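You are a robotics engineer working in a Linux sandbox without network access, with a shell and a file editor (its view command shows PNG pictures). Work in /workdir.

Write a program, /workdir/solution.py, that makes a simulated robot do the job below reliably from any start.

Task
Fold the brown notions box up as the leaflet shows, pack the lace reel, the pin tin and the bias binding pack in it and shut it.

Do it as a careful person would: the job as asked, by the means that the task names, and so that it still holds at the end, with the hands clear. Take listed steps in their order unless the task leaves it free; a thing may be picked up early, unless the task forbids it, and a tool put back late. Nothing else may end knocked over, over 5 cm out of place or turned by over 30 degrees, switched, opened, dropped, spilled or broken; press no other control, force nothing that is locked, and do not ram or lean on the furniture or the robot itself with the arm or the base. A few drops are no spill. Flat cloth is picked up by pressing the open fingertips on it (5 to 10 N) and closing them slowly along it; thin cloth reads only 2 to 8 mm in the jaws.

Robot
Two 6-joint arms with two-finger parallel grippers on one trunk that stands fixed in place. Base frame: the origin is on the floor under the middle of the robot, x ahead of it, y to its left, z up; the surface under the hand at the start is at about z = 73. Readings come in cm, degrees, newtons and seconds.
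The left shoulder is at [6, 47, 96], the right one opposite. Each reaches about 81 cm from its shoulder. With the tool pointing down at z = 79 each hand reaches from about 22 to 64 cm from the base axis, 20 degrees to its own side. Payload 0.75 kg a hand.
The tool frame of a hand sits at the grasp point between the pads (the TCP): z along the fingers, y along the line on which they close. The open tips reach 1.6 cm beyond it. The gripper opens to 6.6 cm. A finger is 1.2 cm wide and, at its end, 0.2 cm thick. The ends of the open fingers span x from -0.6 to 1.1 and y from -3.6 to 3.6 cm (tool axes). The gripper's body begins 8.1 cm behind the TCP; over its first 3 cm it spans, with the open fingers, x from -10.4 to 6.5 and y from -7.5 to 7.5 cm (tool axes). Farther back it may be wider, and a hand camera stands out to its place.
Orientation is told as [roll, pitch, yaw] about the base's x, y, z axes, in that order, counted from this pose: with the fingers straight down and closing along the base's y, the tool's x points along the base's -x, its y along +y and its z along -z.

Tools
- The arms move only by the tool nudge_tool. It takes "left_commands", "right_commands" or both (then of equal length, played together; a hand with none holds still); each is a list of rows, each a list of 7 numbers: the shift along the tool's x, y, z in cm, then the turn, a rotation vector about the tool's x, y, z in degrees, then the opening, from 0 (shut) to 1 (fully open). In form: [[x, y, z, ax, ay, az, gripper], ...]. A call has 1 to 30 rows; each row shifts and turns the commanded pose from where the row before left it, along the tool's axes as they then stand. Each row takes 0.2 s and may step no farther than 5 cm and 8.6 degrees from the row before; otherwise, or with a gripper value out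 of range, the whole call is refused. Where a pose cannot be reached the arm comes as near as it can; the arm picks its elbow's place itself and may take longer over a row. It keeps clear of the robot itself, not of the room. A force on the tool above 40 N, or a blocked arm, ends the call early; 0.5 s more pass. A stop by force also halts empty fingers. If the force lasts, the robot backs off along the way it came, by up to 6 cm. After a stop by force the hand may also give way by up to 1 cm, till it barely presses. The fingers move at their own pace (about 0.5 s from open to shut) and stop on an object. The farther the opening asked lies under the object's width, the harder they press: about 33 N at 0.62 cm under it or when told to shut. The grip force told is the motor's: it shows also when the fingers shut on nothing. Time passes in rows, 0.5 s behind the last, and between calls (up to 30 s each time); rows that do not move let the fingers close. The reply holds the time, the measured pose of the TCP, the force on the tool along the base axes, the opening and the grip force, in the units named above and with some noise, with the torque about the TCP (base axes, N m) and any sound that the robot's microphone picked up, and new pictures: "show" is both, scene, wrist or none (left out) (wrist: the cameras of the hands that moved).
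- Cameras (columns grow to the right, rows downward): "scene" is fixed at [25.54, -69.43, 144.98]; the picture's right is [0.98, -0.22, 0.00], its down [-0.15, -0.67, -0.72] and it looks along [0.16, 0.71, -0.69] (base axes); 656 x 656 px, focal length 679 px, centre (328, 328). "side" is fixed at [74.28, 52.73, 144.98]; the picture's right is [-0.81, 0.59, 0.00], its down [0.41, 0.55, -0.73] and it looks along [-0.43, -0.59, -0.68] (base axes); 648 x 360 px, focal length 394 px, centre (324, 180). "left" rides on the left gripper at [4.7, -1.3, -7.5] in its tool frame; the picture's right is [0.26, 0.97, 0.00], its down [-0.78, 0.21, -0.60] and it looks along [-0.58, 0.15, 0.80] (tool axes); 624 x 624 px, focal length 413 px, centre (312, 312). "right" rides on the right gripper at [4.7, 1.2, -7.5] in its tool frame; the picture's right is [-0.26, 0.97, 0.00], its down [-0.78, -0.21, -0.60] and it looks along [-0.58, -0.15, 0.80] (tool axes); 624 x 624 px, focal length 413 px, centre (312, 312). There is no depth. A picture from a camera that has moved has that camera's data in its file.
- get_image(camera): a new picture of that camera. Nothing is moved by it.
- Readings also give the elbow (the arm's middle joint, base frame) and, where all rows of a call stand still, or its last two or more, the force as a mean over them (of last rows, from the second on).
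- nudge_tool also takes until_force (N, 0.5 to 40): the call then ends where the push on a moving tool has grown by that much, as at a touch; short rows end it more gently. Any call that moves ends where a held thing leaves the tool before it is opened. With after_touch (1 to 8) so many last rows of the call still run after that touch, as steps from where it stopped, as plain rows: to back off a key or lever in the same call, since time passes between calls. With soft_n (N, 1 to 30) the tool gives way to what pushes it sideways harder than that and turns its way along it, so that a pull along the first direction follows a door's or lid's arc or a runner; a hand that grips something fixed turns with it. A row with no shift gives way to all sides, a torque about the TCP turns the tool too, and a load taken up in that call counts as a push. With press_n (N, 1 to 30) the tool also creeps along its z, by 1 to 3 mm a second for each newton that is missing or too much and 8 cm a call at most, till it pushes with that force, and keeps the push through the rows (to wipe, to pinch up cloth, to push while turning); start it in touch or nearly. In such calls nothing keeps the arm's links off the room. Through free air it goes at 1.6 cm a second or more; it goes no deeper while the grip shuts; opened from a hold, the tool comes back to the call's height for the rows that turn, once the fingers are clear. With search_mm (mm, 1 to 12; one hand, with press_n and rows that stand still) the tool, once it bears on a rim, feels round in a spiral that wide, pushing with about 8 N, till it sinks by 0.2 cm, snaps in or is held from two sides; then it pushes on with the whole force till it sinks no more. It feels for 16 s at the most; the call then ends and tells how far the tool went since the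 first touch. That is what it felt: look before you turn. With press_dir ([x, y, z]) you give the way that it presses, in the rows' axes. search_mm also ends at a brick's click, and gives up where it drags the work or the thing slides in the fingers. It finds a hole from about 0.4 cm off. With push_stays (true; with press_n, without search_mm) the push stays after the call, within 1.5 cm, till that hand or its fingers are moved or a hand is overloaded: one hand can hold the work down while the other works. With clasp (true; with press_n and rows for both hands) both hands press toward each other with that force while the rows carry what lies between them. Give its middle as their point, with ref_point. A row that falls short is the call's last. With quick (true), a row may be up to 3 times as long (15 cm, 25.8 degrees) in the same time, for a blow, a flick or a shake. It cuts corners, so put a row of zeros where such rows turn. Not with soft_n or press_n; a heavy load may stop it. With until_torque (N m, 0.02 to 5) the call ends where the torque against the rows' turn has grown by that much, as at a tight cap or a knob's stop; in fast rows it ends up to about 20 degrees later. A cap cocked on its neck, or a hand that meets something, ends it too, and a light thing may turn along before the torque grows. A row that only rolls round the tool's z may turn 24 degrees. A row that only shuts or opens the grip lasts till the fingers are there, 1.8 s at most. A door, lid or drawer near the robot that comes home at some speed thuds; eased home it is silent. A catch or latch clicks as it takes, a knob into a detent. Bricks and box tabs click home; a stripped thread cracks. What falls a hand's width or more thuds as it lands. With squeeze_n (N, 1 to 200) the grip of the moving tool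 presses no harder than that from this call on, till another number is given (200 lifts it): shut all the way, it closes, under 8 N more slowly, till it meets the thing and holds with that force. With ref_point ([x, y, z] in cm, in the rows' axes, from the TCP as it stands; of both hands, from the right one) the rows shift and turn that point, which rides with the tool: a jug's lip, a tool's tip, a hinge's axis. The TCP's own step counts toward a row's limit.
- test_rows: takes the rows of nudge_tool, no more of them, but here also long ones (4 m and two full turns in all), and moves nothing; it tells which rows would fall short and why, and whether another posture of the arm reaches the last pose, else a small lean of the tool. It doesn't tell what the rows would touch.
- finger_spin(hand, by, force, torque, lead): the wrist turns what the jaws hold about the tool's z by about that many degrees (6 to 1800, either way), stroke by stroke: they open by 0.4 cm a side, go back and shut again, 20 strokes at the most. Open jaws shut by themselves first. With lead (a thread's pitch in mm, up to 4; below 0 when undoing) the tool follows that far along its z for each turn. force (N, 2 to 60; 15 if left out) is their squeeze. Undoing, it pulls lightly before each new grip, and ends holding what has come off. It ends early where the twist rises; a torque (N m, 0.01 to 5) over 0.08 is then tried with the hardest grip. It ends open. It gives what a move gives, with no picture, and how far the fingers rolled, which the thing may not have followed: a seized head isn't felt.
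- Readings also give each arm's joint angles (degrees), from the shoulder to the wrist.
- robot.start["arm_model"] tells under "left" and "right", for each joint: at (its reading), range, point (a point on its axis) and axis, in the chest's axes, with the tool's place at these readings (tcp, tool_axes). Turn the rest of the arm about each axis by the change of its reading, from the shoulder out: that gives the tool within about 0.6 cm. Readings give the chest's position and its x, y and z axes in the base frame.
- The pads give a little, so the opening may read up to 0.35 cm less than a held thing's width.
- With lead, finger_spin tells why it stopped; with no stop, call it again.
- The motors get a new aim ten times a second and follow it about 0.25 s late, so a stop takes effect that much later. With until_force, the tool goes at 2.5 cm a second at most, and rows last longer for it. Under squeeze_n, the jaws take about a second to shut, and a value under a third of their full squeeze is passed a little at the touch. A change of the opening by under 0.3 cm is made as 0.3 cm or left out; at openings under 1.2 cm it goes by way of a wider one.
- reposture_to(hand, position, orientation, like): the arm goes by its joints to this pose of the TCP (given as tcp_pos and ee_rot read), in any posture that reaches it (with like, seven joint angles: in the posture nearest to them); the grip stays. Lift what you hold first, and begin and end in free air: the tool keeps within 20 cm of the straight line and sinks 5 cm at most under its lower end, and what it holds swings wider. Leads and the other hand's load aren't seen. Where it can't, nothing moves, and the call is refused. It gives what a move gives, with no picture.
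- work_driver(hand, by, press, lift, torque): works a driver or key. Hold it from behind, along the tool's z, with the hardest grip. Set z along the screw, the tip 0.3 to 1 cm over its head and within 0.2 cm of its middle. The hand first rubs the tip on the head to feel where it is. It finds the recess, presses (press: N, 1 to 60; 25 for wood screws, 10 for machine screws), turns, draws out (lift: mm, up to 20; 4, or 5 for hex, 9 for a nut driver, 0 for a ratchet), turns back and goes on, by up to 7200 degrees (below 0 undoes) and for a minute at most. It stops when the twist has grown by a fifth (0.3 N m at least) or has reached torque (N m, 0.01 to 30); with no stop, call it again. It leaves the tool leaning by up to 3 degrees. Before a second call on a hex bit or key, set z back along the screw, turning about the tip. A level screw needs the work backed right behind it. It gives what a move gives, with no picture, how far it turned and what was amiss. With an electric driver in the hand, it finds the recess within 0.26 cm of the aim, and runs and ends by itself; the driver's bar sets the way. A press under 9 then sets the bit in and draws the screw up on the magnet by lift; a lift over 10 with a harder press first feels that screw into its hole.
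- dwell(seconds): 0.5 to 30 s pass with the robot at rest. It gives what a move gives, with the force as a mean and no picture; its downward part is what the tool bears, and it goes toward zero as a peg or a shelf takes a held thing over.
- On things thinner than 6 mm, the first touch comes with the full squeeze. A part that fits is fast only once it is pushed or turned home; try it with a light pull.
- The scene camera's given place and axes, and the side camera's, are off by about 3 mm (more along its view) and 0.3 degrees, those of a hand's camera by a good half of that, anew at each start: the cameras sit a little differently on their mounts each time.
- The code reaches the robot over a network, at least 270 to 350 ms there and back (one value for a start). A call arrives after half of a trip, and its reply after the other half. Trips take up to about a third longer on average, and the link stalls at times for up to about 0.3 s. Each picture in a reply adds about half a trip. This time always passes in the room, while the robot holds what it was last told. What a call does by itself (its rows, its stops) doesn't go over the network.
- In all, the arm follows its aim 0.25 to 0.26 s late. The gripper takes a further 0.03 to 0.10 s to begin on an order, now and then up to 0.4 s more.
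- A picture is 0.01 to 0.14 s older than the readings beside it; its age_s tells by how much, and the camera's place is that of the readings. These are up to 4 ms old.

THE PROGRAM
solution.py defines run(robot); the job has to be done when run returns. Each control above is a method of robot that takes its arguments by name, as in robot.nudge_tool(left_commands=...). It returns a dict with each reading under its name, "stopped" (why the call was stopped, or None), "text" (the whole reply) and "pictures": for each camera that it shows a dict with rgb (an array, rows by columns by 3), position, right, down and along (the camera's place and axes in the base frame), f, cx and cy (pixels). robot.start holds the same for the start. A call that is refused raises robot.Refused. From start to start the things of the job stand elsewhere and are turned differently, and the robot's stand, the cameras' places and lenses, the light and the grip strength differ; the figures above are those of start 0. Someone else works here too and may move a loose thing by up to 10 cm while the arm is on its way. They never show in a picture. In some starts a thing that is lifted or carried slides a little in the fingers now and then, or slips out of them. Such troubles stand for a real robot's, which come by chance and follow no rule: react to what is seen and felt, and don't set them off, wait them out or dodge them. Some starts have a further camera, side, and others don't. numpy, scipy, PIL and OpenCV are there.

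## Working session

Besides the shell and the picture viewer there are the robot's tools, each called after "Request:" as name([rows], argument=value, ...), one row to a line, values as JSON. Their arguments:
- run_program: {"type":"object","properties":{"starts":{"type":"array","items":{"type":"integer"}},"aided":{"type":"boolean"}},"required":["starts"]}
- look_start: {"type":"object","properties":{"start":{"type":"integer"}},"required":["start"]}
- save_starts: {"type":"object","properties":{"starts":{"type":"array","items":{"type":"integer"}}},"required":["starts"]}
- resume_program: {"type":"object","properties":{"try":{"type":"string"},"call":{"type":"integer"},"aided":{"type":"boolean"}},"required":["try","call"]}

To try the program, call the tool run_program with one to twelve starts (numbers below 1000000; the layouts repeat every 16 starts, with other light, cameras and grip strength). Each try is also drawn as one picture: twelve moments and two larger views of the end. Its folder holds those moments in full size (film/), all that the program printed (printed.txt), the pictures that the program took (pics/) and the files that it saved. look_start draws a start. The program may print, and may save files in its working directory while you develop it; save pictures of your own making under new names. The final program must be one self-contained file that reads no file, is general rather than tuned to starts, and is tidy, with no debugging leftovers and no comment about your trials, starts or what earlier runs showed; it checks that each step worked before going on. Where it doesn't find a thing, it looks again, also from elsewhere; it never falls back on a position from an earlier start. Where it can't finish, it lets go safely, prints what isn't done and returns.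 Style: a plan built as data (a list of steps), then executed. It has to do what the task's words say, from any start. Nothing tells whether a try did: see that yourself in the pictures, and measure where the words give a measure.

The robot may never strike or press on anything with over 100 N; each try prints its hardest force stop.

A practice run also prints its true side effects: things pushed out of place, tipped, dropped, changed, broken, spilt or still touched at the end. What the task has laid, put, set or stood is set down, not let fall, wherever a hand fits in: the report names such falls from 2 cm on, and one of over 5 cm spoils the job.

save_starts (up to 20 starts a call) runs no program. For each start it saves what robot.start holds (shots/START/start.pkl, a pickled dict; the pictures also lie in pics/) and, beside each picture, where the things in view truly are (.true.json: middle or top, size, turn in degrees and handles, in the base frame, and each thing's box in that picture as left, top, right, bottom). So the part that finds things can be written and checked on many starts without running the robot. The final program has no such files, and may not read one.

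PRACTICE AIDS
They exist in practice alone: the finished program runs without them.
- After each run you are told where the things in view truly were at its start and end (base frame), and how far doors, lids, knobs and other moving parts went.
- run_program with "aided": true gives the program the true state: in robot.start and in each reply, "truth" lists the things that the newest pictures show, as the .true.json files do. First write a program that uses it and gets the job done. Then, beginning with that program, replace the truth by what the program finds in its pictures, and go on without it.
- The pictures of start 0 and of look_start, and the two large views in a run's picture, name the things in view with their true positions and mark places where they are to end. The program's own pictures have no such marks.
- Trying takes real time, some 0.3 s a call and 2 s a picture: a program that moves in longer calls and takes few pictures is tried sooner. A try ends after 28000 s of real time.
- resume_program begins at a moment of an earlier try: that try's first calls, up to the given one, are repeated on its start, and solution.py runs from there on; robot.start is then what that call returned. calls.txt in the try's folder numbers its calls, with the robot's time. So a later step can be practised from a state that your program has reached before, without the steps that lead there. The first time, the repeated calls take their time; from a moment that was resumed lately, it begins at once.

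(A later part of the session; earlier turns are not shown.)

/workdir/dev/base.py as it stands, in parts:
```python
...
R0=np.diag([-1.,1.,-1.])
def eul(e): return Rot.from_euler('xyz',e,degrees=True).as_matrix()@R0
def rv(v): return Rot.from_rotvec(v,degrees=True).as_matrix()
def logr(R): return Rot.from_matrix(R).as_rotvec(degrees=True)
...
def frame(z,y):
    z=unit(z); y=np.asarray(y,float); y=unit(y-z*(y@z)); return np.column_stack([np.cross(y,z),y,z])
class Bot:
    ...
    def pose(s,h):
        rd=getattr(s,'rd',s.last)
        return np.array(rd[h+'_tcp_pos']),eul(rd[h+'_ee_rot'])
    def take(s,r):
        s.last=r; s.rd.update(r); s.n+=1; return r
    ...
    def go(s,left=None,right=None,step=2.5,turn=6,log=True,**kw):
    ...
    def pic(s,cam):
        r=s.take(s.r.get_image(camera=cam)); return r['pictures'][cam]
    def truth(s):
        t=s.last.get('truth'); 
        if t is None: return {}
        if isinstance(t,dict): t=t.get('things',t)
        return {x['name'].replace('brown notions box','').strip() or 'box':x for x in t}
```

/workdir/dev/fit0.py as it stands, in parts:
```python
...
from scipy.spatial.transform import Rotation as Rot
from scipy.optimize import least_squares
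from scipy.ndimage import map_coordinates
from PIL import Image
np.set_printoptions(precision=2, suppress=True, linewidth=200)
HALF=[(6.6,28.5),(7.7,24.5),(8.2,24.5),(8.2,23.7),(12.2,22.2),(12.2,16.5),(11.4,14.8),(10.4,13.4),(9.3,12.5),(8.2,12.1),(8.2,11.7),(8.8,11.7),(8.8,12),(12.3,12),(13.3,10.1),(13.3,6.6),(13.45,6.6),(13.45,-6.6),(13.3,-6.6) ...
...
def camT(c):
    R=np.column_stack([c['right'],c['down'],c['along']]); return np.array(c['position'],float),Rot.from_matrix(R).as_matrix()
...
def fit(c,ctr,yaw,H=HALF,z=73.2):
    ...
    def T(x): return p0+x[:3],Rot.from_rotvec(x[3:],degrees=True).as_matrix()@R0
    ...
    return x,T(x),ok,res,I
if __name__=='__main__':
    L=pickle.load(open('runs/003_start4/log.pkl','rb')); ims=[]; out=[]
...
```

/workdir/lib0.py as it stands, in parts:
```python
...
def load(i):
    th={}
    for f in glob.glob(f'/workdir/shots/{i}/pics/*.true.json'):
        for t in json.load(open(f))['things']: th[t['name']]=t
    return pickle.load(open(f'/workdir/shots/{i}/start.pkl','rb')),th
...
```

View /workdir/tmp/a.png

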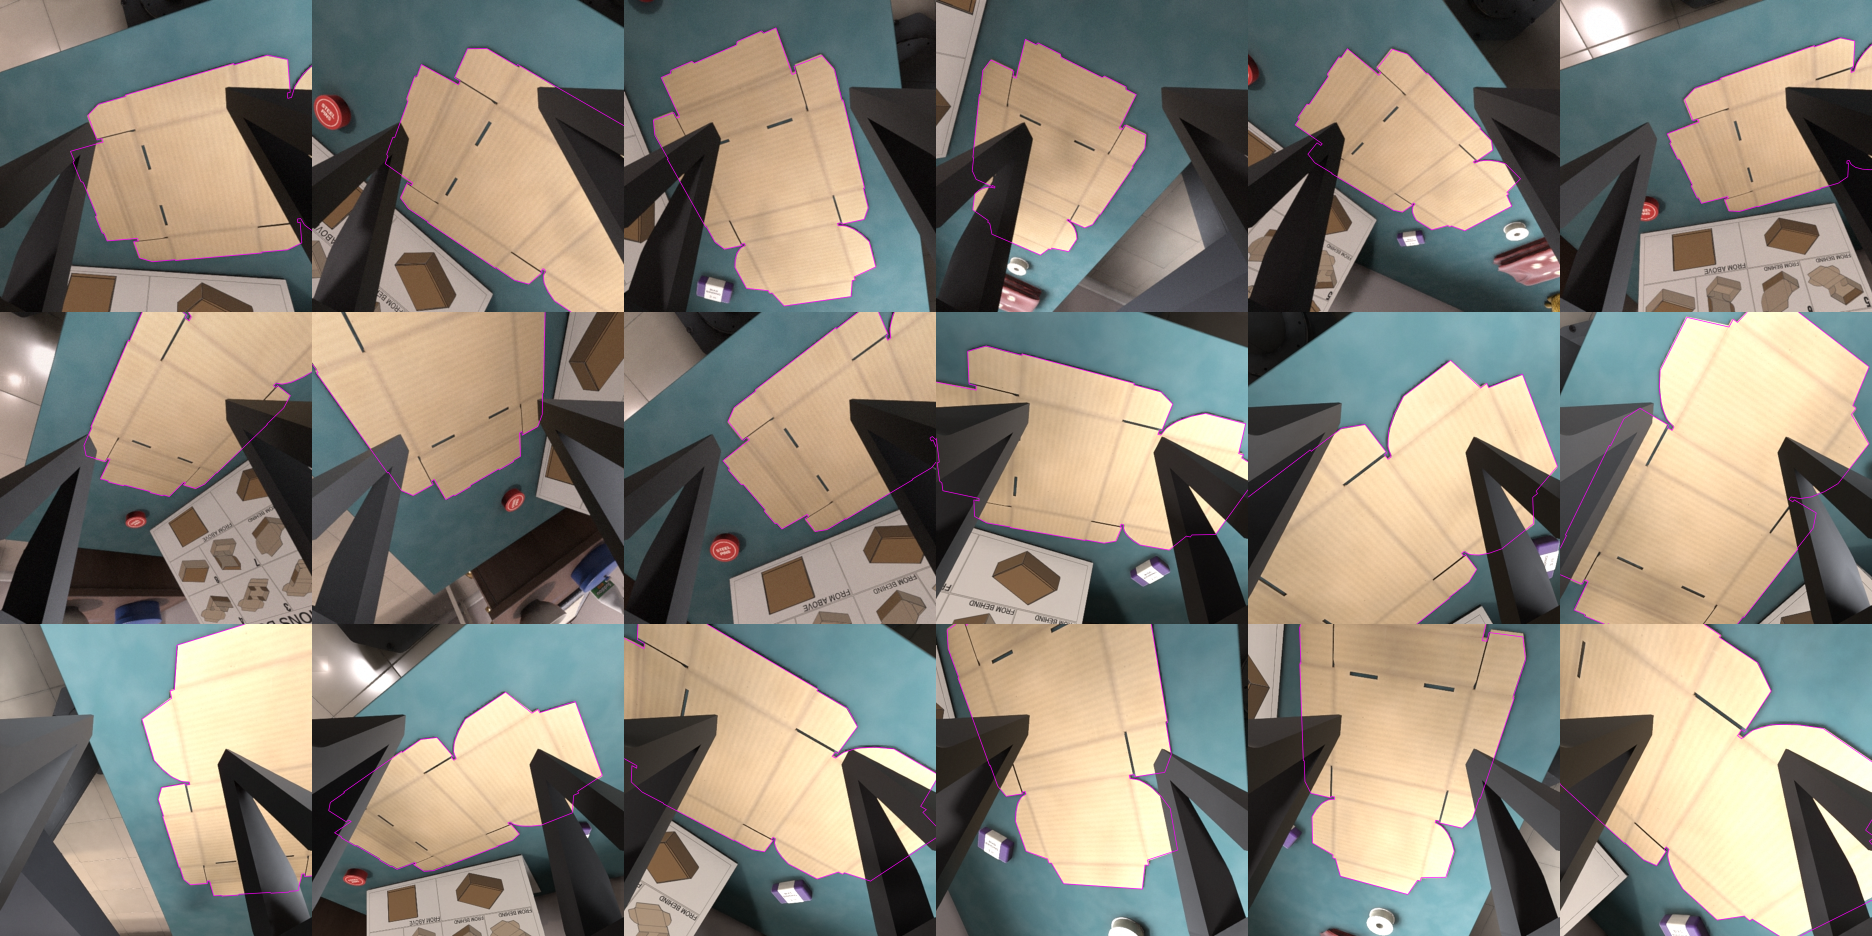

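```bash
cd /workdir; python3 - <<'E'
import re
s=open('dev/fit0.py').read()
body=s[s.index('from scipy.optimize'):s.index("if __name__")].replace('from PIL import Image\n','')
open('dev/fitlib.py','w').write(body)
E
cat >> dev/base.py <<'E'
SHORT={'left side':'LS','right side':'RS','left front ear':'LF','right front ear':'RF','left back ear':'LB','right back ear':'RB','front wall':'FW','wall top':'WT','inner wall':'IW','back wall':'BW','lid':'LID','left lid wing':'LW','right lid wing':'RW','lid flap':'FL'}
def show(b,cam='scene',tag=''):
    b.pic(cam); t=b.truth(); x=t.get('box',{})
    print('  ',tag,f'[{b.n}]',x.get('centre'),x.get('yaw'),x.get('tilt'),' '.join(f"{v}={t[k]['now']:.0f}" for k,v in SHORT.items() if k in t and abs(t[k]['now'])>.6))
    return t
def rep(b,h,p,R):
    e=Rot.from_matrix(R@R0).as_euler('xyz',degrees=True)
    b.take(b.r.reposture_to(hand=h,position=[float(x) for x in p],orientation=[float(x) for x in e])); b.cmd[h]=(np.array(p,float),R)
E
cat > dev/e3.py <<'E'
def run(robot):
    b=Bot(robot); h='right'
    rep(b,'left',[28,36,100],eul([0,0,0]))
    D=eul([0,0,91])
    rep(b,h,[37.6,-14,88],D)
    b.go(right=[([37.6,-5,82],D),(None,None),(None,None)])
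    c=b.pic(h); x,(p,R),ok,res,I=fit(c,[48.43,-3.0],1.2); p0,Rc=camT(c); tcp=b.pose(h)[0]
    dR=R@Rc.T; dt=p+dR@(tcp-p0)-tcp; print(dt,x[3:],ok.sum())
    def G(p,R,g=None): return (np.array(p)-dt,dR.T@R,g)
    b.go(right=[G([37.7,-5,76.5],D)])
    b.pic(h)
    for z in(74.6,74.2,73.9): b.go(right=[G([37.7,-5,z],D)],step=.5)
    b.pic(h); show(b)
    b.go(right=[G([37.7,-5,73.9],D,.82)]*3); b.pic(h); show(b)
    w=5.4; tip=np.array([37.7+w/2,-5,73.9-1.6])
    for a,w in((4,5.2),(8,5.0),(14,4.8),(20,4.5),(20,3.5),(15,2.5),(8,1.5),(0,0)):
        Q=rv([0,a,0]); p=tip+Q@[-w/2,0,1.6]
        b.go(right=[G(p,Q@D,w/6.6)],step=.5,turn=2); show(b,h)
    show(b)
E
cat dev/base.py dev/fitlib.py dev/e3.py > solution.py
cat > sheet.py <<'E'
import sys,glob,cv2,numpy as np
from PIL import Image
# sheet.py run pattern cols size [from to]
run,pat,cols,sz=sys.argv[1],sys.argv[2],int(sys.argv[3]),int(sys.argv[4])
d=glob.glob(f'/workdir/runs/{int(run):03d}_*')[0] if run.isdigit() else run
fs=sorted(f for p in pat.split(',') for f in glob.glob(f'{d}/pics/*{p}*.png'))
if len(sys.argv)>5: fs=[f for f in fs if int(sys.argv[5])<=int(f.split('/')[-1].split('_')[0])<=int(sys.argv[6])]
ims=[]
for f in fs:
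    a=np.array(Image.open(f).convert('RGB')); k=sz/max(a.shape[:2]); a=cv2.resize(a,None,fx=k,fy=k,interpolation=cv2.INTER_AREA)
    o=np.zeros((sz,sz,3),np.uint8); o[:a.shape[0],:a.shape[1]]=a[:sz,:sz]; cv2.putText(o,f.split('/')[-1][:-4],(3,14),0,.5,(255,255,0),1); ims.append(o)
while len(ims)%cols: ims.append(ims[0]*0)
Image.fromarray(np.vstack([np.hstack(ims[i:i+cols]) for i in range(0,len(ims),cols)])).save('/workdir/tmp/s.png')
E
```

```text
(no output)
```

Request:
run_program(starts=[4], aided=true)

```text
start 4: the program ran to its end; ended at 33 s after 31 calls; force stops 0; side effects: notions box is still touched; picture: runs/004_start4/film.png
truly, at the start (base frame, cm): brown notions box middle [48.4, -3.0, 73.1], turned 1.0 degrees; lace reel middle [45.0, 33.9, 73.9], turned 116.0 degrees; brown notions box inside top [48.4, -2.8, 73.3], turned 1.0 degrees; pin tin middle [53.8, -30.1, 73.9], turned 74.0 degrees; bias binding pack middle [66.1, 18.0, 73.8], turned 149.0 degrees; brown notions box left front ear middle [37.6, -12.7, 73.1], turned to -0.0 degrees (shut 90.0, open 0.0); brown notions box left side middle [37.4, -3.2, 73.1], turned to 0.0 degrees (shut 90.0, open 0.0); brown notions box left lid wing middle [38.0, 15.2, 73.1], turned to 0.0 degrees (shut 90.0, open 0.0); brown notions box front wall middle [48.7, -12.3, 73.1], turned to -0.0 degrees (shut 90.0, open 0.0); brown notions box wall top middle [48.7, -15.0, 73.1], turned to -0.0 degrees (shut 90.0, open 0.0); brown notions box left back ear middle [37.2, 6.0, 73.1], turned to 0.0 degrees (shut 90.0, open 0.0); brown notions box inner wall middle [48.8, -17.7, 73.1], turned to 0.0 degrees (shut 90.0, open 0.0); brown notions box lid middle [48.0, 15.1,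 73.1], turned to -0.0 degrees (shut 90.0, open 0.0); brown notions box back wall middle [48.2, 6.3, 73.1], turned to -0.0 degrees (shut 90.0, open 0.0); brown notions box lid flap middle [47.8, 23.5, 73.1], turned to 0.0 degrees (shut 90.0, open 0.0); brown notions box right front ear middle [59.7, -12.2, 73.1], turned to -0.0 degrees (shut 90.0, open 0.0)
truly, at the end (base frame, cm): brown notions box middle [48.1, -2.4, 73.1], turned -1.0 degrees; lace reel middle [45.0, 33.9, 73.9], turned 116.0 degrees; brown notions box inside top [48.1, -2.2, 73.3], turned -1.0 degrees; pin tin middle [53.8, -30.1, 73.9], turned 74.0 degrees; bias binding pack middle [66.1, 18.0, 73.8], turned 149.0 degrees; brown notions box left side middle [37.0, -2.2, 73.2], turned to 0.3 degrees (shut 90.0, open 0.0); brown notions box left front ear middle [36.9, -11.7, 73.2], turned to 0.1 degrees (shut 90.0, open 0.0); brown notions box front wall middle [48.0, -11.7, 73.2], turned to 0.0 degrees (shut 90.0, open 0.0); brown notions box left back ear middle [37.2, 7.0, 73.2], turned to 0.0 degrees (shut 90.0, open 0.0); brown notions box wall top middle [47.9, -14.4, 73.2], turned to -0.0 degrees (shut 90.0, open 0.0); brown notions box back wall middle [48.2, 7.0, 73.1], turned to 0.0 degrees (shut 90.0, open 0.0); brown notions box inner wall middle [47.9, -17.1, 73.2], turned to -0.0 degrees (shut 90.0, open 0.0); brown notions box right side middle [59.1, -2.5, 73.2], turned to 0.0 degrees (shut 90.0, open 0.0); brown notions box right front ear middle [59.0, -12.0, 73.2], turned to 0.0 degrees (shut 90.0, open 0.0); brown notions box left lid wing middle [38.3, 16.2, 73.2], turned to 0.0 degrees (shut 90.0, open 0.0); brown notions box lid middle [48.3, 15.8, 73.2], turned to -0.0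 degrees (shut 90.0, open 0.0)
truly, parts that move: brown notions box left front ear turns from 90 (shut) to 0 (open) degrees: -0 at the start, -0 to 0.1 on the way, 0.1 at the end; brown notions box left side turns from 90 (shut) to 0 (open) degrees: 0 at the start, 0 to 4.5 on the way, 0.3 at the end; brown notions box left lid wing turns from 90 (shut) to 0 (open) degrees: 0 at the start, 0 to 0 on the way, 0 at the end; brown notions box front wall turns from 90 (shut) to 0 (open) degrees: -0 at the start, -0 to -0 on the way, 0 at the end; brown notions box wall top turns from 90 (shut) to 0 (open) degrees: -0 at the start, -0 to -0 on the way, -0 at the end; brown notions box left back ear turns from 90 (shut) to 0 (open) degrees: 0 at the start, 0 to 0 on the way, 0 at the end; brown notions box inner wall turns from 90 (shut) to 0 (open) degrees: 0 at the start, 0 to 0 on the way, -0 at the end; brown notions box lid turns from 90 (shut) to 0 (open) degrees: -0 at the start, -0 to -0 on the way, -0 at the end
#3 t=6.3 r p=[37.25 -5.51 81.27] e=[-0.35 -0.51 -0.73] er=[-0.81  0.39 -0.1 ] F=[ -8.8 -10.5   1.2] w=6.6
[ 0.44 -0.7  -0.28] [-1.52  1.39 -1.37] 199
#5 t=8.4 r p=[37.18 -4.64 76.51] e=[-0.08 -0.34 -0.27] er=[-0.6   0.61 -0.38] F=[0.5 1.2 3.5] w=6.6
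#7 t=10.6 r p=[37.24 -4.61 75.06] e=[-0.02 -0.31  0.18] er=[-0.6   0.52 -0.58] F=[ -7.8 -10.   15.2] w=6.53
#8 t=11.6 r p=[37.37 -4.44 75.07] e=[ 0.11 -0.14  0.59] er=[-0.18  0.13 -0.89] F=[-5.2 -6.  16.8] w=6.53
#9 t=12.7 r p=[37.42 -4.39 75.06] e=[ 0.16 -0.09  0.88] er=[-0.08  0.03 -0.99] F=[-6.1 -9.8 21.1] w=6.53
    [11] [48.8, -2.7, 73.1] 1.0 0 
#12 t=15.2 r p=[37.71 -4.35 75.02] e=[ 0.45 -0.05  0.84] er=[ 0.23 -0.36 -1.  ] F=[-2.8 -6.2 19.8] w=5.54
    [14] [48.7, -2.6, 73.2] 1.0 0 
#15 t=17.5 r p=[37.87 -4.38 75.17] e=[ 0.39 -0.08  0.82] er=[ 0.17 -0.66 -1.11] F=[ -7.8 -12.2  18.6] w=5.54
    [16] [48.7, -2.6, 73.1] 1.0 0 LS=4
#17 t=19.3 r p=[38.23 -4.42 75.29] e=[ 0.52 -0.12  0.78] er=[ 0.31 -0.85 -1.11] F=[-6.4 -7.9 17.1] w=4.98
    [18] [48.6, -2.6, 73.1] 1.0 0 
#19 t=21.3 r p=[38.49 -4.45 75.45] e=[ 0.47 -0.15  0.74] er=[ 0.   -0.76 -1.19] F=[-6.9 -9.4 17.3] w=4.95
    [20] [48.6, -2.6, 73.1] 1.0 0 
#21 t=23.3 r p=[38.85 -4.47 75.51] e=[ 0.45 -0.17  0.66] er=[-0.   -0.66 -1.16] F=[-7.2 -9.3 14.6] w=4.49
    [22] [48.6, -2.6, 73.1] 0.0 0 
#23 t=25.3 r p=[38.96 -4.49 75.31] e=[ 0.09 -0.19  0.63] er=[-0.42  0.02 -0.94] F=[-7.3 -8.4 16.2] w=3.37
    [24] [48.3, -2.7, 73.1] 0.0 0 
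#25 t=27.3 r p=[39.16 -4.36 75.15] e=[-0.01 -0.06  0.71] er=[-0.47  0.82 -0.74] F=[ 3.8  2.4 17.1] w=2.31
    [26] [48.2, -2.6, 73.1] 0.0 0 
#27 t=29.5 r p=[39.35 -4.17 75.04] e=[-0.09  0.13  0.78] er=[-0.04  0.54 -0.47] F=[ 1.9  2.9 18.2] w=1.39
    [28] [48.3, -2.5, 73.1] 0.0 0 
#29 t=31.7 r p=[39.56 -3.95 75.01] e=[-0.4   0.35  0.83] er=[ 0.1   0.44 -0.08] F=[-1.1  0.4 19.8] w=0.0
    [30] [48.1, -2.4, 73.1] -1.0 0 
    [31] [48.1, -2.4, 73.1] -1.0 0
```

```bash
cd /workdir; cat runs/004*/printed.txt | head -14; python3 sheet.py 4 right 4 330 1 99
```

```text
#3 t=6.3 r p=[37.25 -5.51 81.27] e=[-0.35 -0.51 -0.73] er=[-0.81  0.39 -0.1 ] F=[ -8.8 -10.5   1.2] w=6.6
[ 0.44 -0.7  -0.28] [-1.52  1.39 -1.37] 199
#5 t=8.4 r p=[37.18 -4.64 76.51] e=[-0.08 -0.34 -0.27] er=[-0.6   0.61 -0.38] F=[0.5 1.2 3.5] w=6.6
#7 t=10.6 r p=[37.24 -4.61 75.06] e=[-0.02 -0.31  0.18] er=[-0.6   0.52 -0.58] F=[ -7.8 -10.   15.2] w=6.53
#8 t=11.6 r p=[37.37 -4.44 75.07] e=[ 0.11 -0.14  0.59] er=[-0.18  0.13 -0.89] F=[-5.2 -6.  16.8] w=6.53
#9 t=12.7 r p=[37.42 -4.39 75.06] e=[ 0.16 -0.09  0.88] er=[-0.08  0.03 -0.99] F=[-6.1 -9.8 21.1] w=6.53
    [11] [48.8, -2.7, 73.1] 1.0 0 
#12 t=15.2 r p=[37.71 -4.35 75.02] e=[ 0.45 -0.05  0.84] er=[ 0.23 -0.36 -1.  ] F=[-2.8 -6.2 19.8] w=5.54
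    [14] [48.7, -2.6, 73.2] 1.0 0 
#15 t=17.5 r p=[37.87 -4.38 75.17] e=[ 0.39 -0.08  0.82] er=[ 0.17 -0.66 -1.11] F=[ -7.8 -12.2  18.6] w=5.54
    [16] [48.7, -2.6, 73.1] 1.0 0 LS=4
#17 t=19.3 r p=[38.23 -4.42 75.29] e=[ 0.52 -0.12  0.78] er=[ 0.31 -0.85 -1.11] F=[-6.4 -7.9 17.1] w=4.98
    [18] [48.6, -2.6, 73.1] 1.0 0 
#19 t=21.3 r p=[38.49 -4.45 75.45] e=[ 0.47 -0.15  0.74] er=[ 0.   -0.76 -1.19] F=[-6.9 -9.4 17.3] w=4.95
```

View /workdir/tmp/s.png

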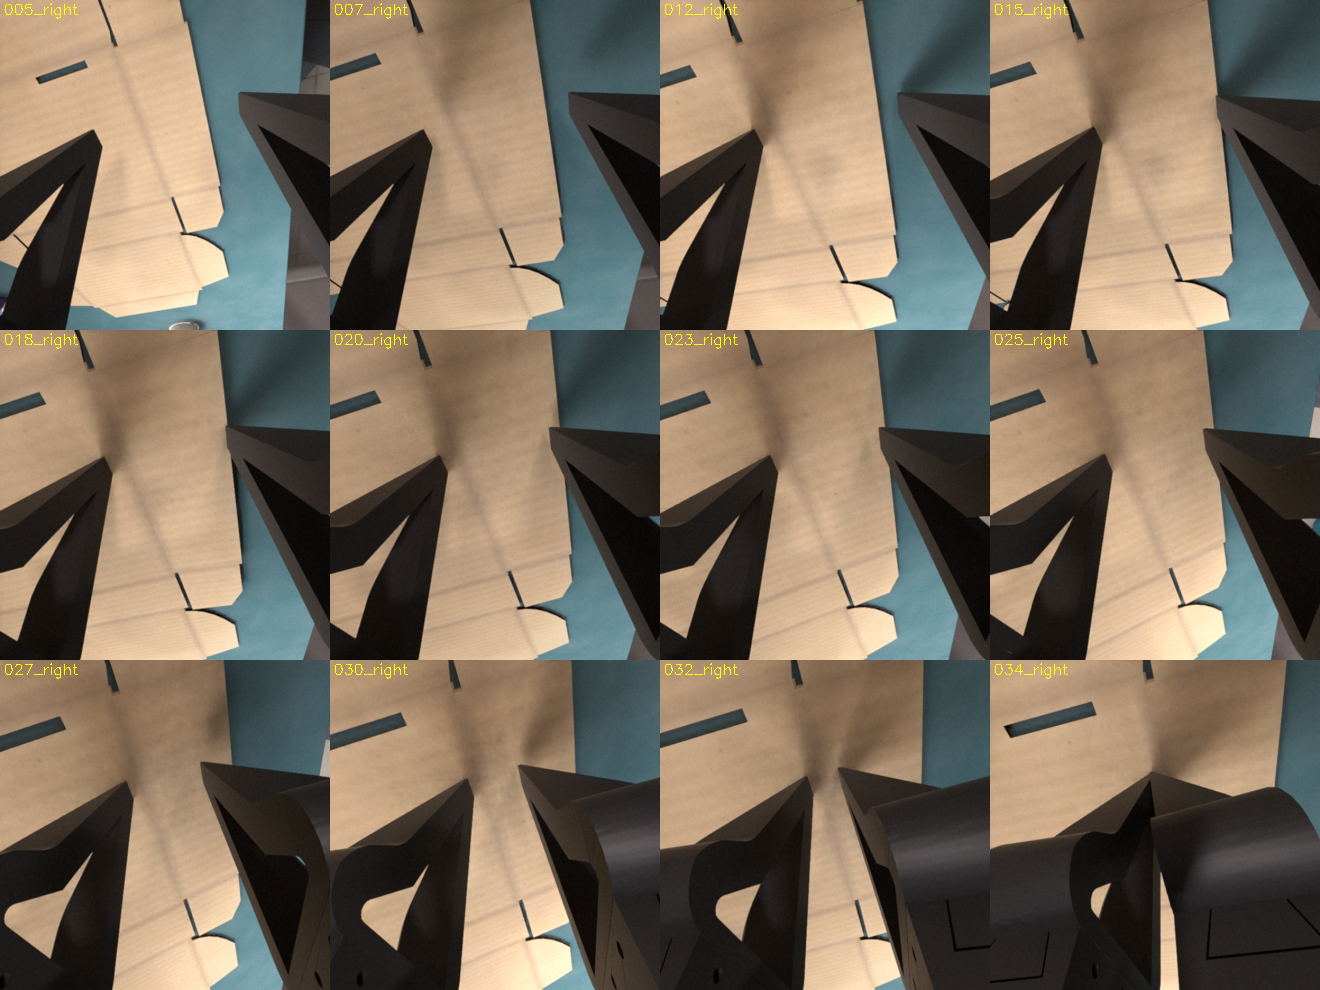

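```bash
cd /workdir; cat > dev/e3.py <<'E'
def run(robot):
    b=Bot(robot); h='right'
    rep(b,'left',[28,36,100],eul([0,0,0]))
    D=eul([0,0,91])
    rep(b,h,[37.6,-14,88],D)
    dt=np.array([.8,-.7,-.28]); dR=rv([-1.5,1.4,-1.4])
    def G(p,R,g=None): return (np.array(p)-dt,dR.T@R,g)
    b.go(right=[G([38,-7,77],D)],log=0)
    b.go(right=[G([38,-7,74.3],D)],step=.7)
    b.go(right=[G([38,-7,74.3],D,0)]*5,squeeze_n=5); show(b,h)
    w=b.rd['right_width']; tip=np.array([38+w/2,-7,74.3-1.6])
    for a in(5,10,20,30,40):
        Q=rv([0,a,0]); p=tip+Q@[-w/2,0,1.6]
        b.go(right=[G(p,Q@D)],step=.5,turn=2); show(b,h)
    b.go(right=[G(p,Q@D,1)]*3);show(b,h)
    b.go(right=[G(p+[0,0,5],Q@D,1)]);show(b,h)
    robot.dwell(seconds=10);show(b)
E
cat dev/base.py dev/fitlib.py dev/e3.py > solution.py
```

```text
(no output)
```

Request:
run_program(starts=[4], aided=true)

```text
start 4: the program ran to its end; ended at 42 s after 22 calls; force stops 0; side effects: none; picture: runs/005_start4/film.png
truly, at the start (base frame, cm): brown notions box middle [48.4, -3.0, 73.1], turned 1.0 degrees; lace reel middle [45.0, 33.9, 73.9], turned 116.0 degrees; brown notions box inside top [48.4, -2.8, 73.3], turned 1.0 degrees; pin tin middle [53.8, -30.1, 73.9], turned 74.0 degrees; bias binding pack middle [66.1, 18.0, 73.8], turned 149.0 degrees; brown notions box left front ear middle [37.6, -12.7, 73.1], turned to -0.0 degrees (shut 90.0, open 0.0); brown notions box left side middle [37.4, -3.2, 73.1], turned to 0.0 degrees (shut 90.0, open 0.0); brown notions box left lid wing middle [38.0, 15.2, 73.1], turned to 0.0 degrees (shut 90.0, open 0.0); brown notions box front wall middle [48.7, -12.3, 73.1], turned to -0.0 degrees (shut 90.0, open 0.0); brown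 notions box wall top middle [48.7, -15.0, 73.1], turned to -0.0 degrees (shut 90.0, open 0.0); brown notions box left back ear middle [37.2, 6.0, 73.1], turned to 0.0 degrees (shut 90.0, open 0.0); brown notions box inner wall middle [48.8, -17.7, 73.1], turned to 0.0 degrees (shut 90.0, open 0.0); brown notions box lid middle [48.0, 15.1, 73.1], turned to -0.0 degrees (shut 90.0, open 0.0); brown notions box back wall middle [48.2, 6.3, 73.1], turned to -0.0 degrees (shut 90.0, open 0.0); brown notions box lid flap middle [47.8, 23.5, 73.1], turned to 0.0 degrees (shut 90.0, open 0.0); brown notions box right front ear middle [59.7, -12.2, 73.1], turned to -0.0 degrees (shut 90.0, open 0.0)
truly, at the end (base frame, cm): brown notions box middle [47.2, -3.0, 73.2], turned -2.0 degrees; lace reel middle [45.0, 33.9, 73.9], turned 116.0 degrees; brown notions box inside top [47.2, -2.8, 73.3], turned -2.0 degrees; pin tin middle [53.8, -30.1, 73.9], turned 74.0 degrees; bias binding pack middle [66.1, 18.0, 73.8], turned 149.0 degrees; brown notions box left front ear middle [35.9, -12.1, 73.2], turned to 0.1 degrees (shut 90.0, open 0.0); brown notions box left side middle [36.2, -2.6, 73.2], turned to 0.1 degrees (shut 90.0, open 0.0); brown notions box front wall middle [46.9, -12.3, 73.2], turned to 0.0 degrees (shut 90.0, open 0.0); brown notions box wall top middle [46.8, -15.1, 73.2], turned to -0.0 degrees (shut 90.0, open 0.0); brown notions box inner wall middle [46.7, -17.8, 73.2], turned to -0.0 degrees (shut 90.0, open 0.0); brown notions box left back ear middle [36.5, 6.6, 73.2], turned to 0.0 degrees (shut 90.0, open 0.0); brown notions box back wall middle [47.5, 6.3, 73.2], turned to -0.0 degrees (shut 90.0, open 0.0); brown notions box right front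 ear middle [57.9, -12.9, 73.2], turned to 0.1 degrees (shut 90.0, open 0.0); brown notions box right side middle [58.3, -3.4, 73.2], turned to 0.0 degrees (shut 90.0, open 0.0); brown notions box left lid wing middle [37.8, 15.7, 73.2], turned to 0.0 degrees (shut 90.0, open 0.0); brown notions box right back ear middle [58.6, 5.9, 73.2], turned to 0.0 degrees (shut 90.0, open 0.0)
truly, parts that move: brown notions box left front ear turns from 90 (shut) to 0 (open) degrees: -0 at the start, -0 to 0.1 on the way, 0.1 at the end; brown notions box left side turns from 90 (shut) to 0 (open) degrees: 0 at the start, 0 to 0.1 on the way, 0.1 at the end; brown notions box left lid wing turns from 90 (shut) to 0 (open) degrees: 0 at the start, 0 to 0 on the way, 0 at the end; brown notions box front wall turns from 90 (shut) to 0 (open) degrees: -0 at the start, -0 to -0 on the way, 0 at the end; brown notions box wall top turns from 90 (shut) to 0 (open) degrees: -0 at the start, -0 to -0 on the way, -0 at the end; brown notions box left back ear turns from 90 (shut) to 0 (open) degrees: 0 at the start, 0 to 0 on the way, 0 at the end; brown notions box inner wall turns from 90 (shut) to 0 (open) degrees: 0 at the start, 0 to 0 on the way, -0 at the end; brown notions box lid turns from 90 (shut) to 0 (open) degrees: -0 at the start, -0 to -0 on the way, 0 at the end
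#4 t=7.7 r p=[37.08 -6.63 75.03] e=[-0.12 -0.33  0.45] er=[-0.67  0.22 -0.71] F=[-7.6 -9.8 16.9] w=6.53
#5 t=14.4 r p=[37.5  -6.53 75.04] e=[ 0.3  -0.23  0.46] er=[-0.04 -0.36 -0.53] F=[ 0.7 -0.7 14.4] w=4.79
    [6] [48.6, -2.8, 73.2] 1.0 0 
#7 t=16.5 r p=[38.03 -6.61 75.15] e=[ 0.68 -0.31  0.37] er=[ 0.38 -0.74 -0.54] F=[-3.4 -6.5 12.5] w=3.56
    [8] [48.3, -2.8, 73.2] 0.0 0 
#9 t=18.8 r p=[37.96 -6.72 74.93] e=[ 0.45 -0.42 -0.04] er=[-0.03 -0.16 -0.81] F=[-5.1 -7.1  7.3] w=0.07
    [10] [47.2, -3.1, 73.2] -1.0 0 
#11 t=21.1 r p=[37.8  -6.77 74.78] e=[-0.09 -0.47 -0.52] er=[-0.61  0.22 -0.06] F=[ -9.5 -10.6   5.9] w=0.07
    [12] [46.9, -3.2, 73.2] -2.0 0 
#13 t=23.5 r p=[37.98 -6.64 74.86] e=[-0.34 -0.34 -0.7 ] er=[-0.98  0.5   0.22] F=[-12.6 -12.2   3.8] w=0.07
    [14] [46.8, -3.2, 73.2] -2.0 0 
#15 t=26.0 r p=[38.05 -6.72 75.52] e=[-0.74 -0.42 -0.23] er=[-0.12 -5.06 -0.37] F=[-2.9 -1.8  4.4] w=0.07
    [16] [46.8, -3.2, 73.2] -2.0 0 
#17 t=28.4 r p=[37.69 -6.45 76.26] e=[-1.1  -0.15  0.51] er=[-0.26 -4.07 -0.44] F=[-14.6 -12.1  15.8] w=6.4
    [18] [47.3, -2.9, 73.1] -2.0 0 
#19 t=30.2 r p=[37.32 -7.04 78.69] e=[-1.47 -0.74 -2.06] er=[-1.28 -3.41 -0.18] F=[12.6 11.1 -6.9] w=6.57
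    [20] [47.2, -3.0, 73.2] -2.0 0 
    [21] [47.2, -3.0, 73.2] -2.0 0
```

```bash
cd /workdir; python3 sheet.py 5 right 4 300 1 99
```

```text
(no output)
```

View /workdir/tmp/s.png

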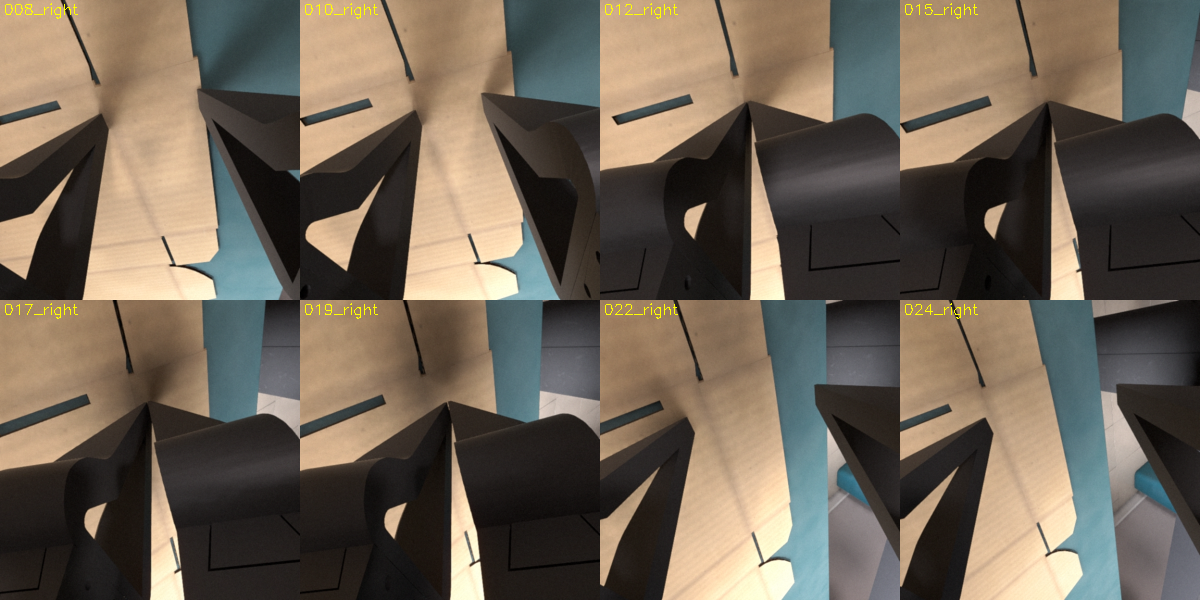

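```bash
cd /workdir; cat > dev/e3.py <<'E'
def run(robot):
    b=Bot(robot); h='right'
    L=frame([.3,-.45,-.84],[.83,.55,0])
    rep(b,'left',[44,8,84],L)
    b.go(left=[([47,2,77],L,0)],log=0)
    b.go(left=[([47,2,73.9],L,0)],step=.7)
    D=rv([0,-20,0])@eul([0,0,91])
    rep(b,h,[33,-14,84],D)
    dt=np.array([.6,-.7,-.28]); dR=rv([-1.5,1.4,-1.4])
    def G(p,R,g=None): return (np.array(p)-R[:,2]*1.6-dt,dR.T@R,g)
    b.go(right=[G([33.8,-7,75],D,0)],log=0)
    b.go(right=[G([33.8,-7,72.7],D)],step=.7);show(b,h)
    b.go(right=[G([35.3,-7,72.7],D)],step=.5);show(b,h)
    def arc(a,r): return [39.75-r*np.cos(np.radians(a)),-7,73.2+r*np.sin(np.radians(a))]
    for a,r in((5,4.4),(15,4.3),(30,4.2),(45,4.1)):
        b.go(right=[G(arc(a,r),D)],step=.5); show(b,h)
    b.go(right=[G(arc(40,7),D)]);show(b,h)
    robot.dwell(seconds=10);show(b)
E
cat dev/base.py dev/fitlib.py dev/e3.py > solution.py
```

```text
(no output)
```

Request:
run_program(starts=[4], aided=true)

```text
start 4: the program ran to its end; ended at 34 s after 21 calls; force stops 1, the hardest at 41 N; side effects: notions box is still touched; picture: runs/006_start4/film.png
truly, at the start (base frame, cm): brown notions box middle [48.4, -3.0, 73.1], turned 1.0 degrees; lace reel middle [45.0, 33.9, 73.9], turned 116.0 degrees; brown notions box inside top [48.4, -2.8, 73.3], turned 1.0 degrees; pin tin middle [53.8, -30.1, 73.9], turned 74.0 degrees; bias binding pack middle [66.1, 18.0, 73.8], turned 149.0 degrees; brown notions box left front ear middle [37.6, -12.7, 73.1], turned to -0.0 degrees (shut 90.0, open 0.0); brown notions box left side middle [37.4, -3.2, 73.1], turned to 0.0 degrees (shut 90.0, open 0.0); brown notions box left lid wing middle [38.0, 15.2, 73.1], turned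 to 0.0 degrees (shut 90.0, open 0.0); brown notions box front wall middle [48.7, -12.3, 73.1], turned to -0.0 degrees (shut 90.0, open 0.0); brown notions box wall top middle [48.7, -15.0, 73.1], turned to -0.0 degrees (shut 90.0, open 0.0); brown notions box left back ear middle [37.2, 6.0, 73.1], turned to 0.0 degrees (shut 90.0, open 0.0); brown notions box inner wall middle [48.8, -17.7, 73.1], turned to 0.0 degrees (shut 90.0, open 0.0); brown notions box lid middle [48.0, 15.1, 73.1], turned to -0.0 degrees (shut 90.0, open 0.0); brown notions box back wall middle [48.2, 6.3, 73.1], turned to -0.0 degrees (shut 90.0, open 0.0); brown notions box lid flap middle [47.8, 23.5, 73.1], turned to 0.0 degrees (shut 90.0, open 0.0); brown notions box right front ear middle [59.7, -12.2, 73.1], turned to -0.0 degrees (shut 90.0, open 0.0)
truly, at the end (base frame, cm): brown notions box middle [49.2, -3.8, 73.2], turned 2.0 degrees; lace reel middle [45.0, 33.9, 73.9], turned 116.0 degrees; brown notions box inside top [49.2, -3.6, 73.3], turned 2.0 degrees; pin tin middle [53.8, -30.1, 73.9], turned 74.0 degrees; bias binding pack middle [66.1, 18.0, 73.8], turned 149.0 degrees; brown notions box back wall middle [49.0, 5.5, 73.2], turned to 0.0 degrees (shut 90.0, open 0.0); brown notions box left side middle [38.2, -4.1, 73.2], turned to 0.0 degrees (shut 90.0, open 0.0); brown notions box left back ear middle [37.9, 5.2, 73.2], turned to 0.0 degrees (shut 90.0, open 0.0); brown notions box left front ear middle [38.4, -13.6, 73.2], turned to 0.0 degrees (shut 90.0, open 0.0); brown notions box lid middle [48.7, 14.3, 73.2], turned to -0.0 degrees (shut 90.0, open 0.0); brown notions box right back ear middle [60.0, 5.8, 73.2], turned to 0.0 degrees (shut 90.0, open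 0.0); brown notions box right side middle [60.3, -3.5, 73.2], turned to 0.0 degrees (shut 90.0, open 0.0); brown notions box front wall middle [49.5, -13.1, 73.2], turned to 0.0 degrees (shut 90.0, open 0.0); brown notions box left lid wing middle [38.7, 14.4, 73.2], turned to 0.0 degrees (shut 90.0, open 0.0); brown notions box wall top middle [49.6, -15.8, 73.2], turned to -0.0 degrees (shut 90.0, open 0.0); brown notions box right lid wing middle [58.7, 14.9, 73.2], turned to 0.0 degrees (shut 90.0, open 0.0)
truly, parts that move: brown notions box left front ear turns from 90 (shut) to 0 (open) degrees: -0 at the start, -0 to -0 on the way, 0 at the end; brown notions box left side turns from 90 (shut) to 0 (open) degrees: 0 at the start, 0 to 0 on the way, 0 at the end; brown notions box left lid wing turns from 90 (shut) to 0 (open) degrees: 0 at the start, 0 to 0 on the way, 0 at the end; brown notions box front wall turns from 90 (shut) to 0 (open) degrees: -0 at the start, -0 to -0 on the way, 0 at the end; brown notions box wall top turns from 90 (shut) to 0 (open) degrees: -0 at the start, -0 to -0 on the way, -0 at the end; brown notions box left back ear turns from 90 (shut) to 0 (open) degrees: 0 at the start, 0 to 0 on the way, 0 at the end; brown notions box inner wall turns from 90 (shut) to 0 (open) degrees: 0 at the start, 0 to 0 on the way, 0 at the end; brown notions box lid turns from 90 (shut) to 0 (open) degrees: -0 at the start, -0 to -0 on the way, -0 at the end
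#3 t=5.7 l p=[47.08  1.86 74.69] e=[ 0.08 -0.14  0.79] er=[-0.43 -0.3   0.08] F=[-8.6  8.4 17.6] w=0.0
#6 t=11.1 r p=[32.5  -6.99 74.69] e=[-0.15 -0.69  0.21] er=[-1.43  0.19 -0.35] F=[-10.9 -17.8  24.3] w=0.0
    [7] [49.2, -3.7, 73.1] 2.0 0 
#8 t=13.0 r p=[32.66 -6.86 74.85] e=[-1.49 -0.56  0.37] er=[-1.53  0.18 -0.05] F=[ 3.5  4.2 -0.5] w=0.0
  STOP stopped in row 3 (right hand): the force on the tool passed its limit at 41 N (the readings are from after the stop); the commanded pose is now the measured one
    [9] [49.2, -3.8, 73.1] 2.0 0 
#10 t=14.8 r p=[32.54 -7.1  74.89] e=[-1.68 -0.8  -0.48] er=[-2.14  0.55  0.05] F=[ 3.7  8.9 -7.3] w=0.0
    [11] [49.2, -3.8, 73.1] 2.0 0 
#12 t=16.6 r p=[32.49 -7.2  75.36] e=[-1.96 -0.9  -0.74] er=[-2.55  0.73  0.35] F=[ 1.3  3.1 -6.9] w=0.0
    [13] [49.2, -3.8, 73.1] 2.0 0 
#14 t=18.6 r p=[32.93 -7.34 76.25] e=[-2.04 -1.04 -0.83] er=[-2.66  0.82  0.35] F=[-0.8 -0.1 -6.9] w=0.0
    [15] [49.2, -3.8, 73.1] 2.0 0 
#16 t=20.6 r p=[33.64 -7.37 76.96] e=[-2.06 -1.07 -0.92] er=[-2.76  0.92  0.35] F=[ 0.1  0.3 -6.6] w=0.0
    [17] [49.2, -3.8, 73.1] 2.0 0 
#18 t=22.4 r p=[31.68 -6.94 79.06] e=[-1.56 -0.64 -0.42] er=[-2.14  0.45  0.35] F=[ 4.4  8.8 -6.2] w=0.0
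    [19] [49.2, -3.8, 73.1] 2.0 0 
    [20] [49.2, -3.8, 73.2] 2.0 0
```

```bash
cd /workdir; python3 sheet.py 6 right,scene 4 300 1 99
```

```text
(no output)
```

View /workdir/tmp/s.png

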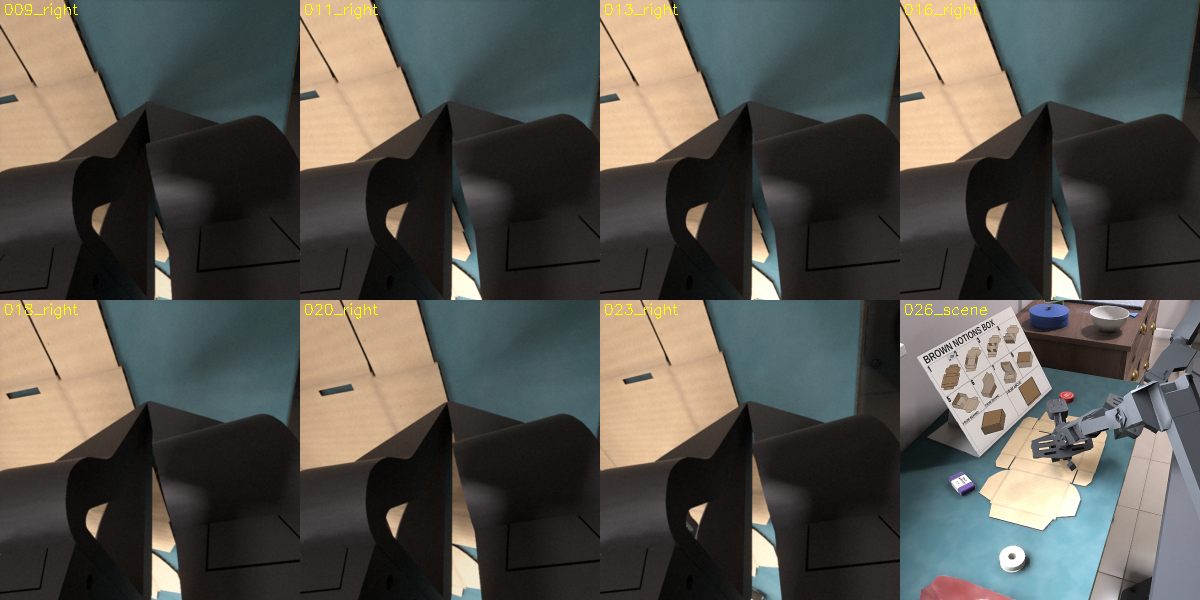

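```bash
cd /workdir; cat > dev/kin.py <<'E'
import numpy as np
SIDE={'left':1,'right':-1}
def Ry(a):
    c,s=np.cos(np.radians(a)),np.sin(np.radians(a)); return np.array([[c,0,s],[0,1,0],[-s,0,c]])
def Rz(a):
    c,s=np.cos(np.radians(a)),np.sin(np.radians(a)); return np.array([[c,-s,0],[s,c,0],[0,0,1]])
def Rx(a):
    c,s=np.cos(np.radians(a)),np.sin(np.radians(a)); return np.array([[1,0,0],[0,c,-s],[0,s,c]])
TOOL=19.97
def shoulder(h): return np.array([6.,47.*SIDE[h],96.])
def chain(h,q):
    S=shoulder(h); A=Rz(q[0]); B=A@Ry(q[1]); E=S+B@[6,0,30]; C=B@Ry(q[2]); W=E+30*C[:,2]
    D=C@Rz(q[3]); F=D@Ry(q[4]); R=F@Rz(q[5])
    return W+TOOL*R[:,2],R,np.array([S,S,E,E,W,W]),np.array([A[:,2],A[:,1],A[:,1],C[:,2],D[:,1],R[:,2]])
def fk(h,q): return chain(h,q)[:2]
def jac(h,q):
    p,R,P,A=chain(h,q); return np.vstack([np.cross(A,p-P).T,A.T])
def qread(h,rd):
    q=np.array(rd[h+'_joint angles'],float)[[0,1,3,4,5,6]]; return q*[-SIDE[h],1,1,-SIDE[h],1,-SIDE[h]]
LO=np.array([-175,-104,2,-175,-105,-175.]); HI=np.array([175,70,178,175,126,175.])
def ik(h,p,R,near=None):
    w=np.asarray(p)-TOOL*R[:,2]-shoulder(h); a=np.degrees(np.arctan2(w[1],w[0])); r=np.hypot(w[0],w[1]); d=np.hypot(r,w[2]); U=np.hypot(6,30); o=np.degrees(np.arctan2(6,30))
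    c=(d*d-U*U-900)/(60*U)
    if abs(c)>1: return None
    e=np.arccos(c); b=np.degrees(np.arctan2(r,w[2])-np.arctan2(30*np.sin(e),U+30*np.cos(e)))-o; e=np.degrees(e)+o
    M=(Rz(a)@Ry(b+e)).T@R; t=np.degrees(np.arccos(np.clip(M[2,2],-1,1)))
    f=np.degrees(np.arctan2(M[1,2],M[0,2])); g=np.degrees(np.arctan2(M[2,1],-M[2,0]))
    wr=lambda x:(x+180)%360-180
    Q=[np.array([a,b,e,f,t,g]),np.array([a,b,e,wr(f+180),-t,wr(g+180)])]
    return Q[0] if near is None else min(Q,key=lambda q:np.abs(q-near).sum())
E
cat > dev/e4.py <<'E'
def run(robot):
    b=Bot(robot); rng=np.random.default_rng(2); log=[]
    th=b.truth(); c=np.array(th['box']['centre']); print(c)
    def rec(h,kind,pic=False):
        im=b.pic(h) if pic else None
        d={k:v for k,v in b.rd.items() if k.startswith(h)}; log.append(dict(h=h,kind=kind,rd=d,cmd=b.cmd[h],im=im,t=b.rd['time_s']))
    for h,o,s in(('right','left',-1),('left','right',1)):
        rep(b,o,[28,-s*38,100],eul([0,0,0])); rep(b,h,[35,s*20,92],eul([0,0,0])); rec(h,'rep')
        for k in range(14):
            for _ in range(5000):
                R=rv([rng.uniform(-40,40),rng.uniform(-40,40),0])@eul([0,0,rng.uniform(-150,150)])
                along=R@np.array([-.58,.15*s,.8]); tgt=c+[rng.uniform(-4,4),2+rng.uniform(-8,8),0]
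                if along[2]>-.6: continue
                p=tgt-along*rng.uniform(22,34)-R@np.array([4.7,-1.25*s,-7.5]); q=ik(h,p,R)
                if q is None or q[2]<35 or q[1]>60 or abs(q[3])>80 or not 15<q[4]<115 or abs(q[5])>160: continue
                K=np.array([p+R@v for v in([0,0,2],[-11,7,-8],[-11,-7,-8],[7,7,-8],[7,-7,-8],[-12,0,-16],[0,0,-22])])
                if K[:,0].max()<57 and K[:,2].min()>78 and K[K[:,0]<27,2].min(initial=99)>89: break
            rep(b,h,p,R); b.go(**{h:[(None,None)]*2},log=0); rec(h,'rep',True)
            if k%2: continue
            for j in range(5):
                q2=q+rng.choice([-1,1],6)*rng.uniform(0,1,6)*[2,2,2,4,4,4]*(1 if j<3 else .3)
                b.go(**{h:[fk(h,q2)]},step=1,turn=2,log=0); rec(h,'move')
            b.go(**{h:[(None,None)]*2},log=0); rec(h,'still')
    pickle.dump((th,log),open('log.pkl','wb'))
E
cat dev/base.py dev/kin.py dev/e4.py > solution.py
python3 -c "
import sys;sys.path.insert(0,'dev')
from kin import *;from base import *
L=pickle.load(open('runs/003_start4/log.pkl','rb'))
for d in L[1::4]:
  for h in SIDE:
    q=qread(h,d);p,R=fk(h,q);print(p-d[h+'_tcp_pos'],logr(R.T@eul(d[h+'_ee_rot'])),ik(h,d[h+'_tcp_pos'],eul(d[h+'_ee_rot']))-q)
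"
```

```text
[ 0.03 -0.01  0.03] [ 0.02 -0.02 -0.1 ] [-0.   -0.07  0.12 -0.01 -0.07 -0.09]
[-0.01  0.04  0.01] [-0.09 -0.02  0.07] [-0.05 -0.76  1.52 -0.03 -0.82 -0.14]
[0.06 0.02 0.02] [ 0.02 -0.02  0.  ] [-0.07 -0.1   0.13 -0.01 -0.06 -0.07]
[ 0.02  0.01 -0.03] [-0.03 -0.06  0.11] [-0.01 -0.09  0.08  0.04 -0.05  0.09]
[ 0.03 -0.    0.01] [ 0.02 -0.12  0.  ] [-0.03 -0.13  0.14  0.02 -0.13 -0.04]
[ 0.03  0.02 -0.06] [ 0.01 -0.07 -0.05] [ 0.03 -0.13  0.09 -0.07 -0.    0.  ]
[ 0.08 -0.03  0.  ] [ 0.07 -0.06 -0.13] [ 0.01 -0.11  0.18 -0.07 -0.01 -0.11]
[ 0.03  0.02 -0.  ] [ 0.01 -0.03  0.1 ] [ 0.01 -0.09  0.07 -0.02 -0.01  0.11]
[0.05 0.01 0.02] [-0.03 -0.1   0.01] [-0.06  0.12 -0.22  0.06  0.19 -0.04]
[ 0.    0.03 -0.02] [ 0.01 -0.13  0.1 ] [-0.01 -0.11  0.06 -0.06 -0.07  0.1 ]
```

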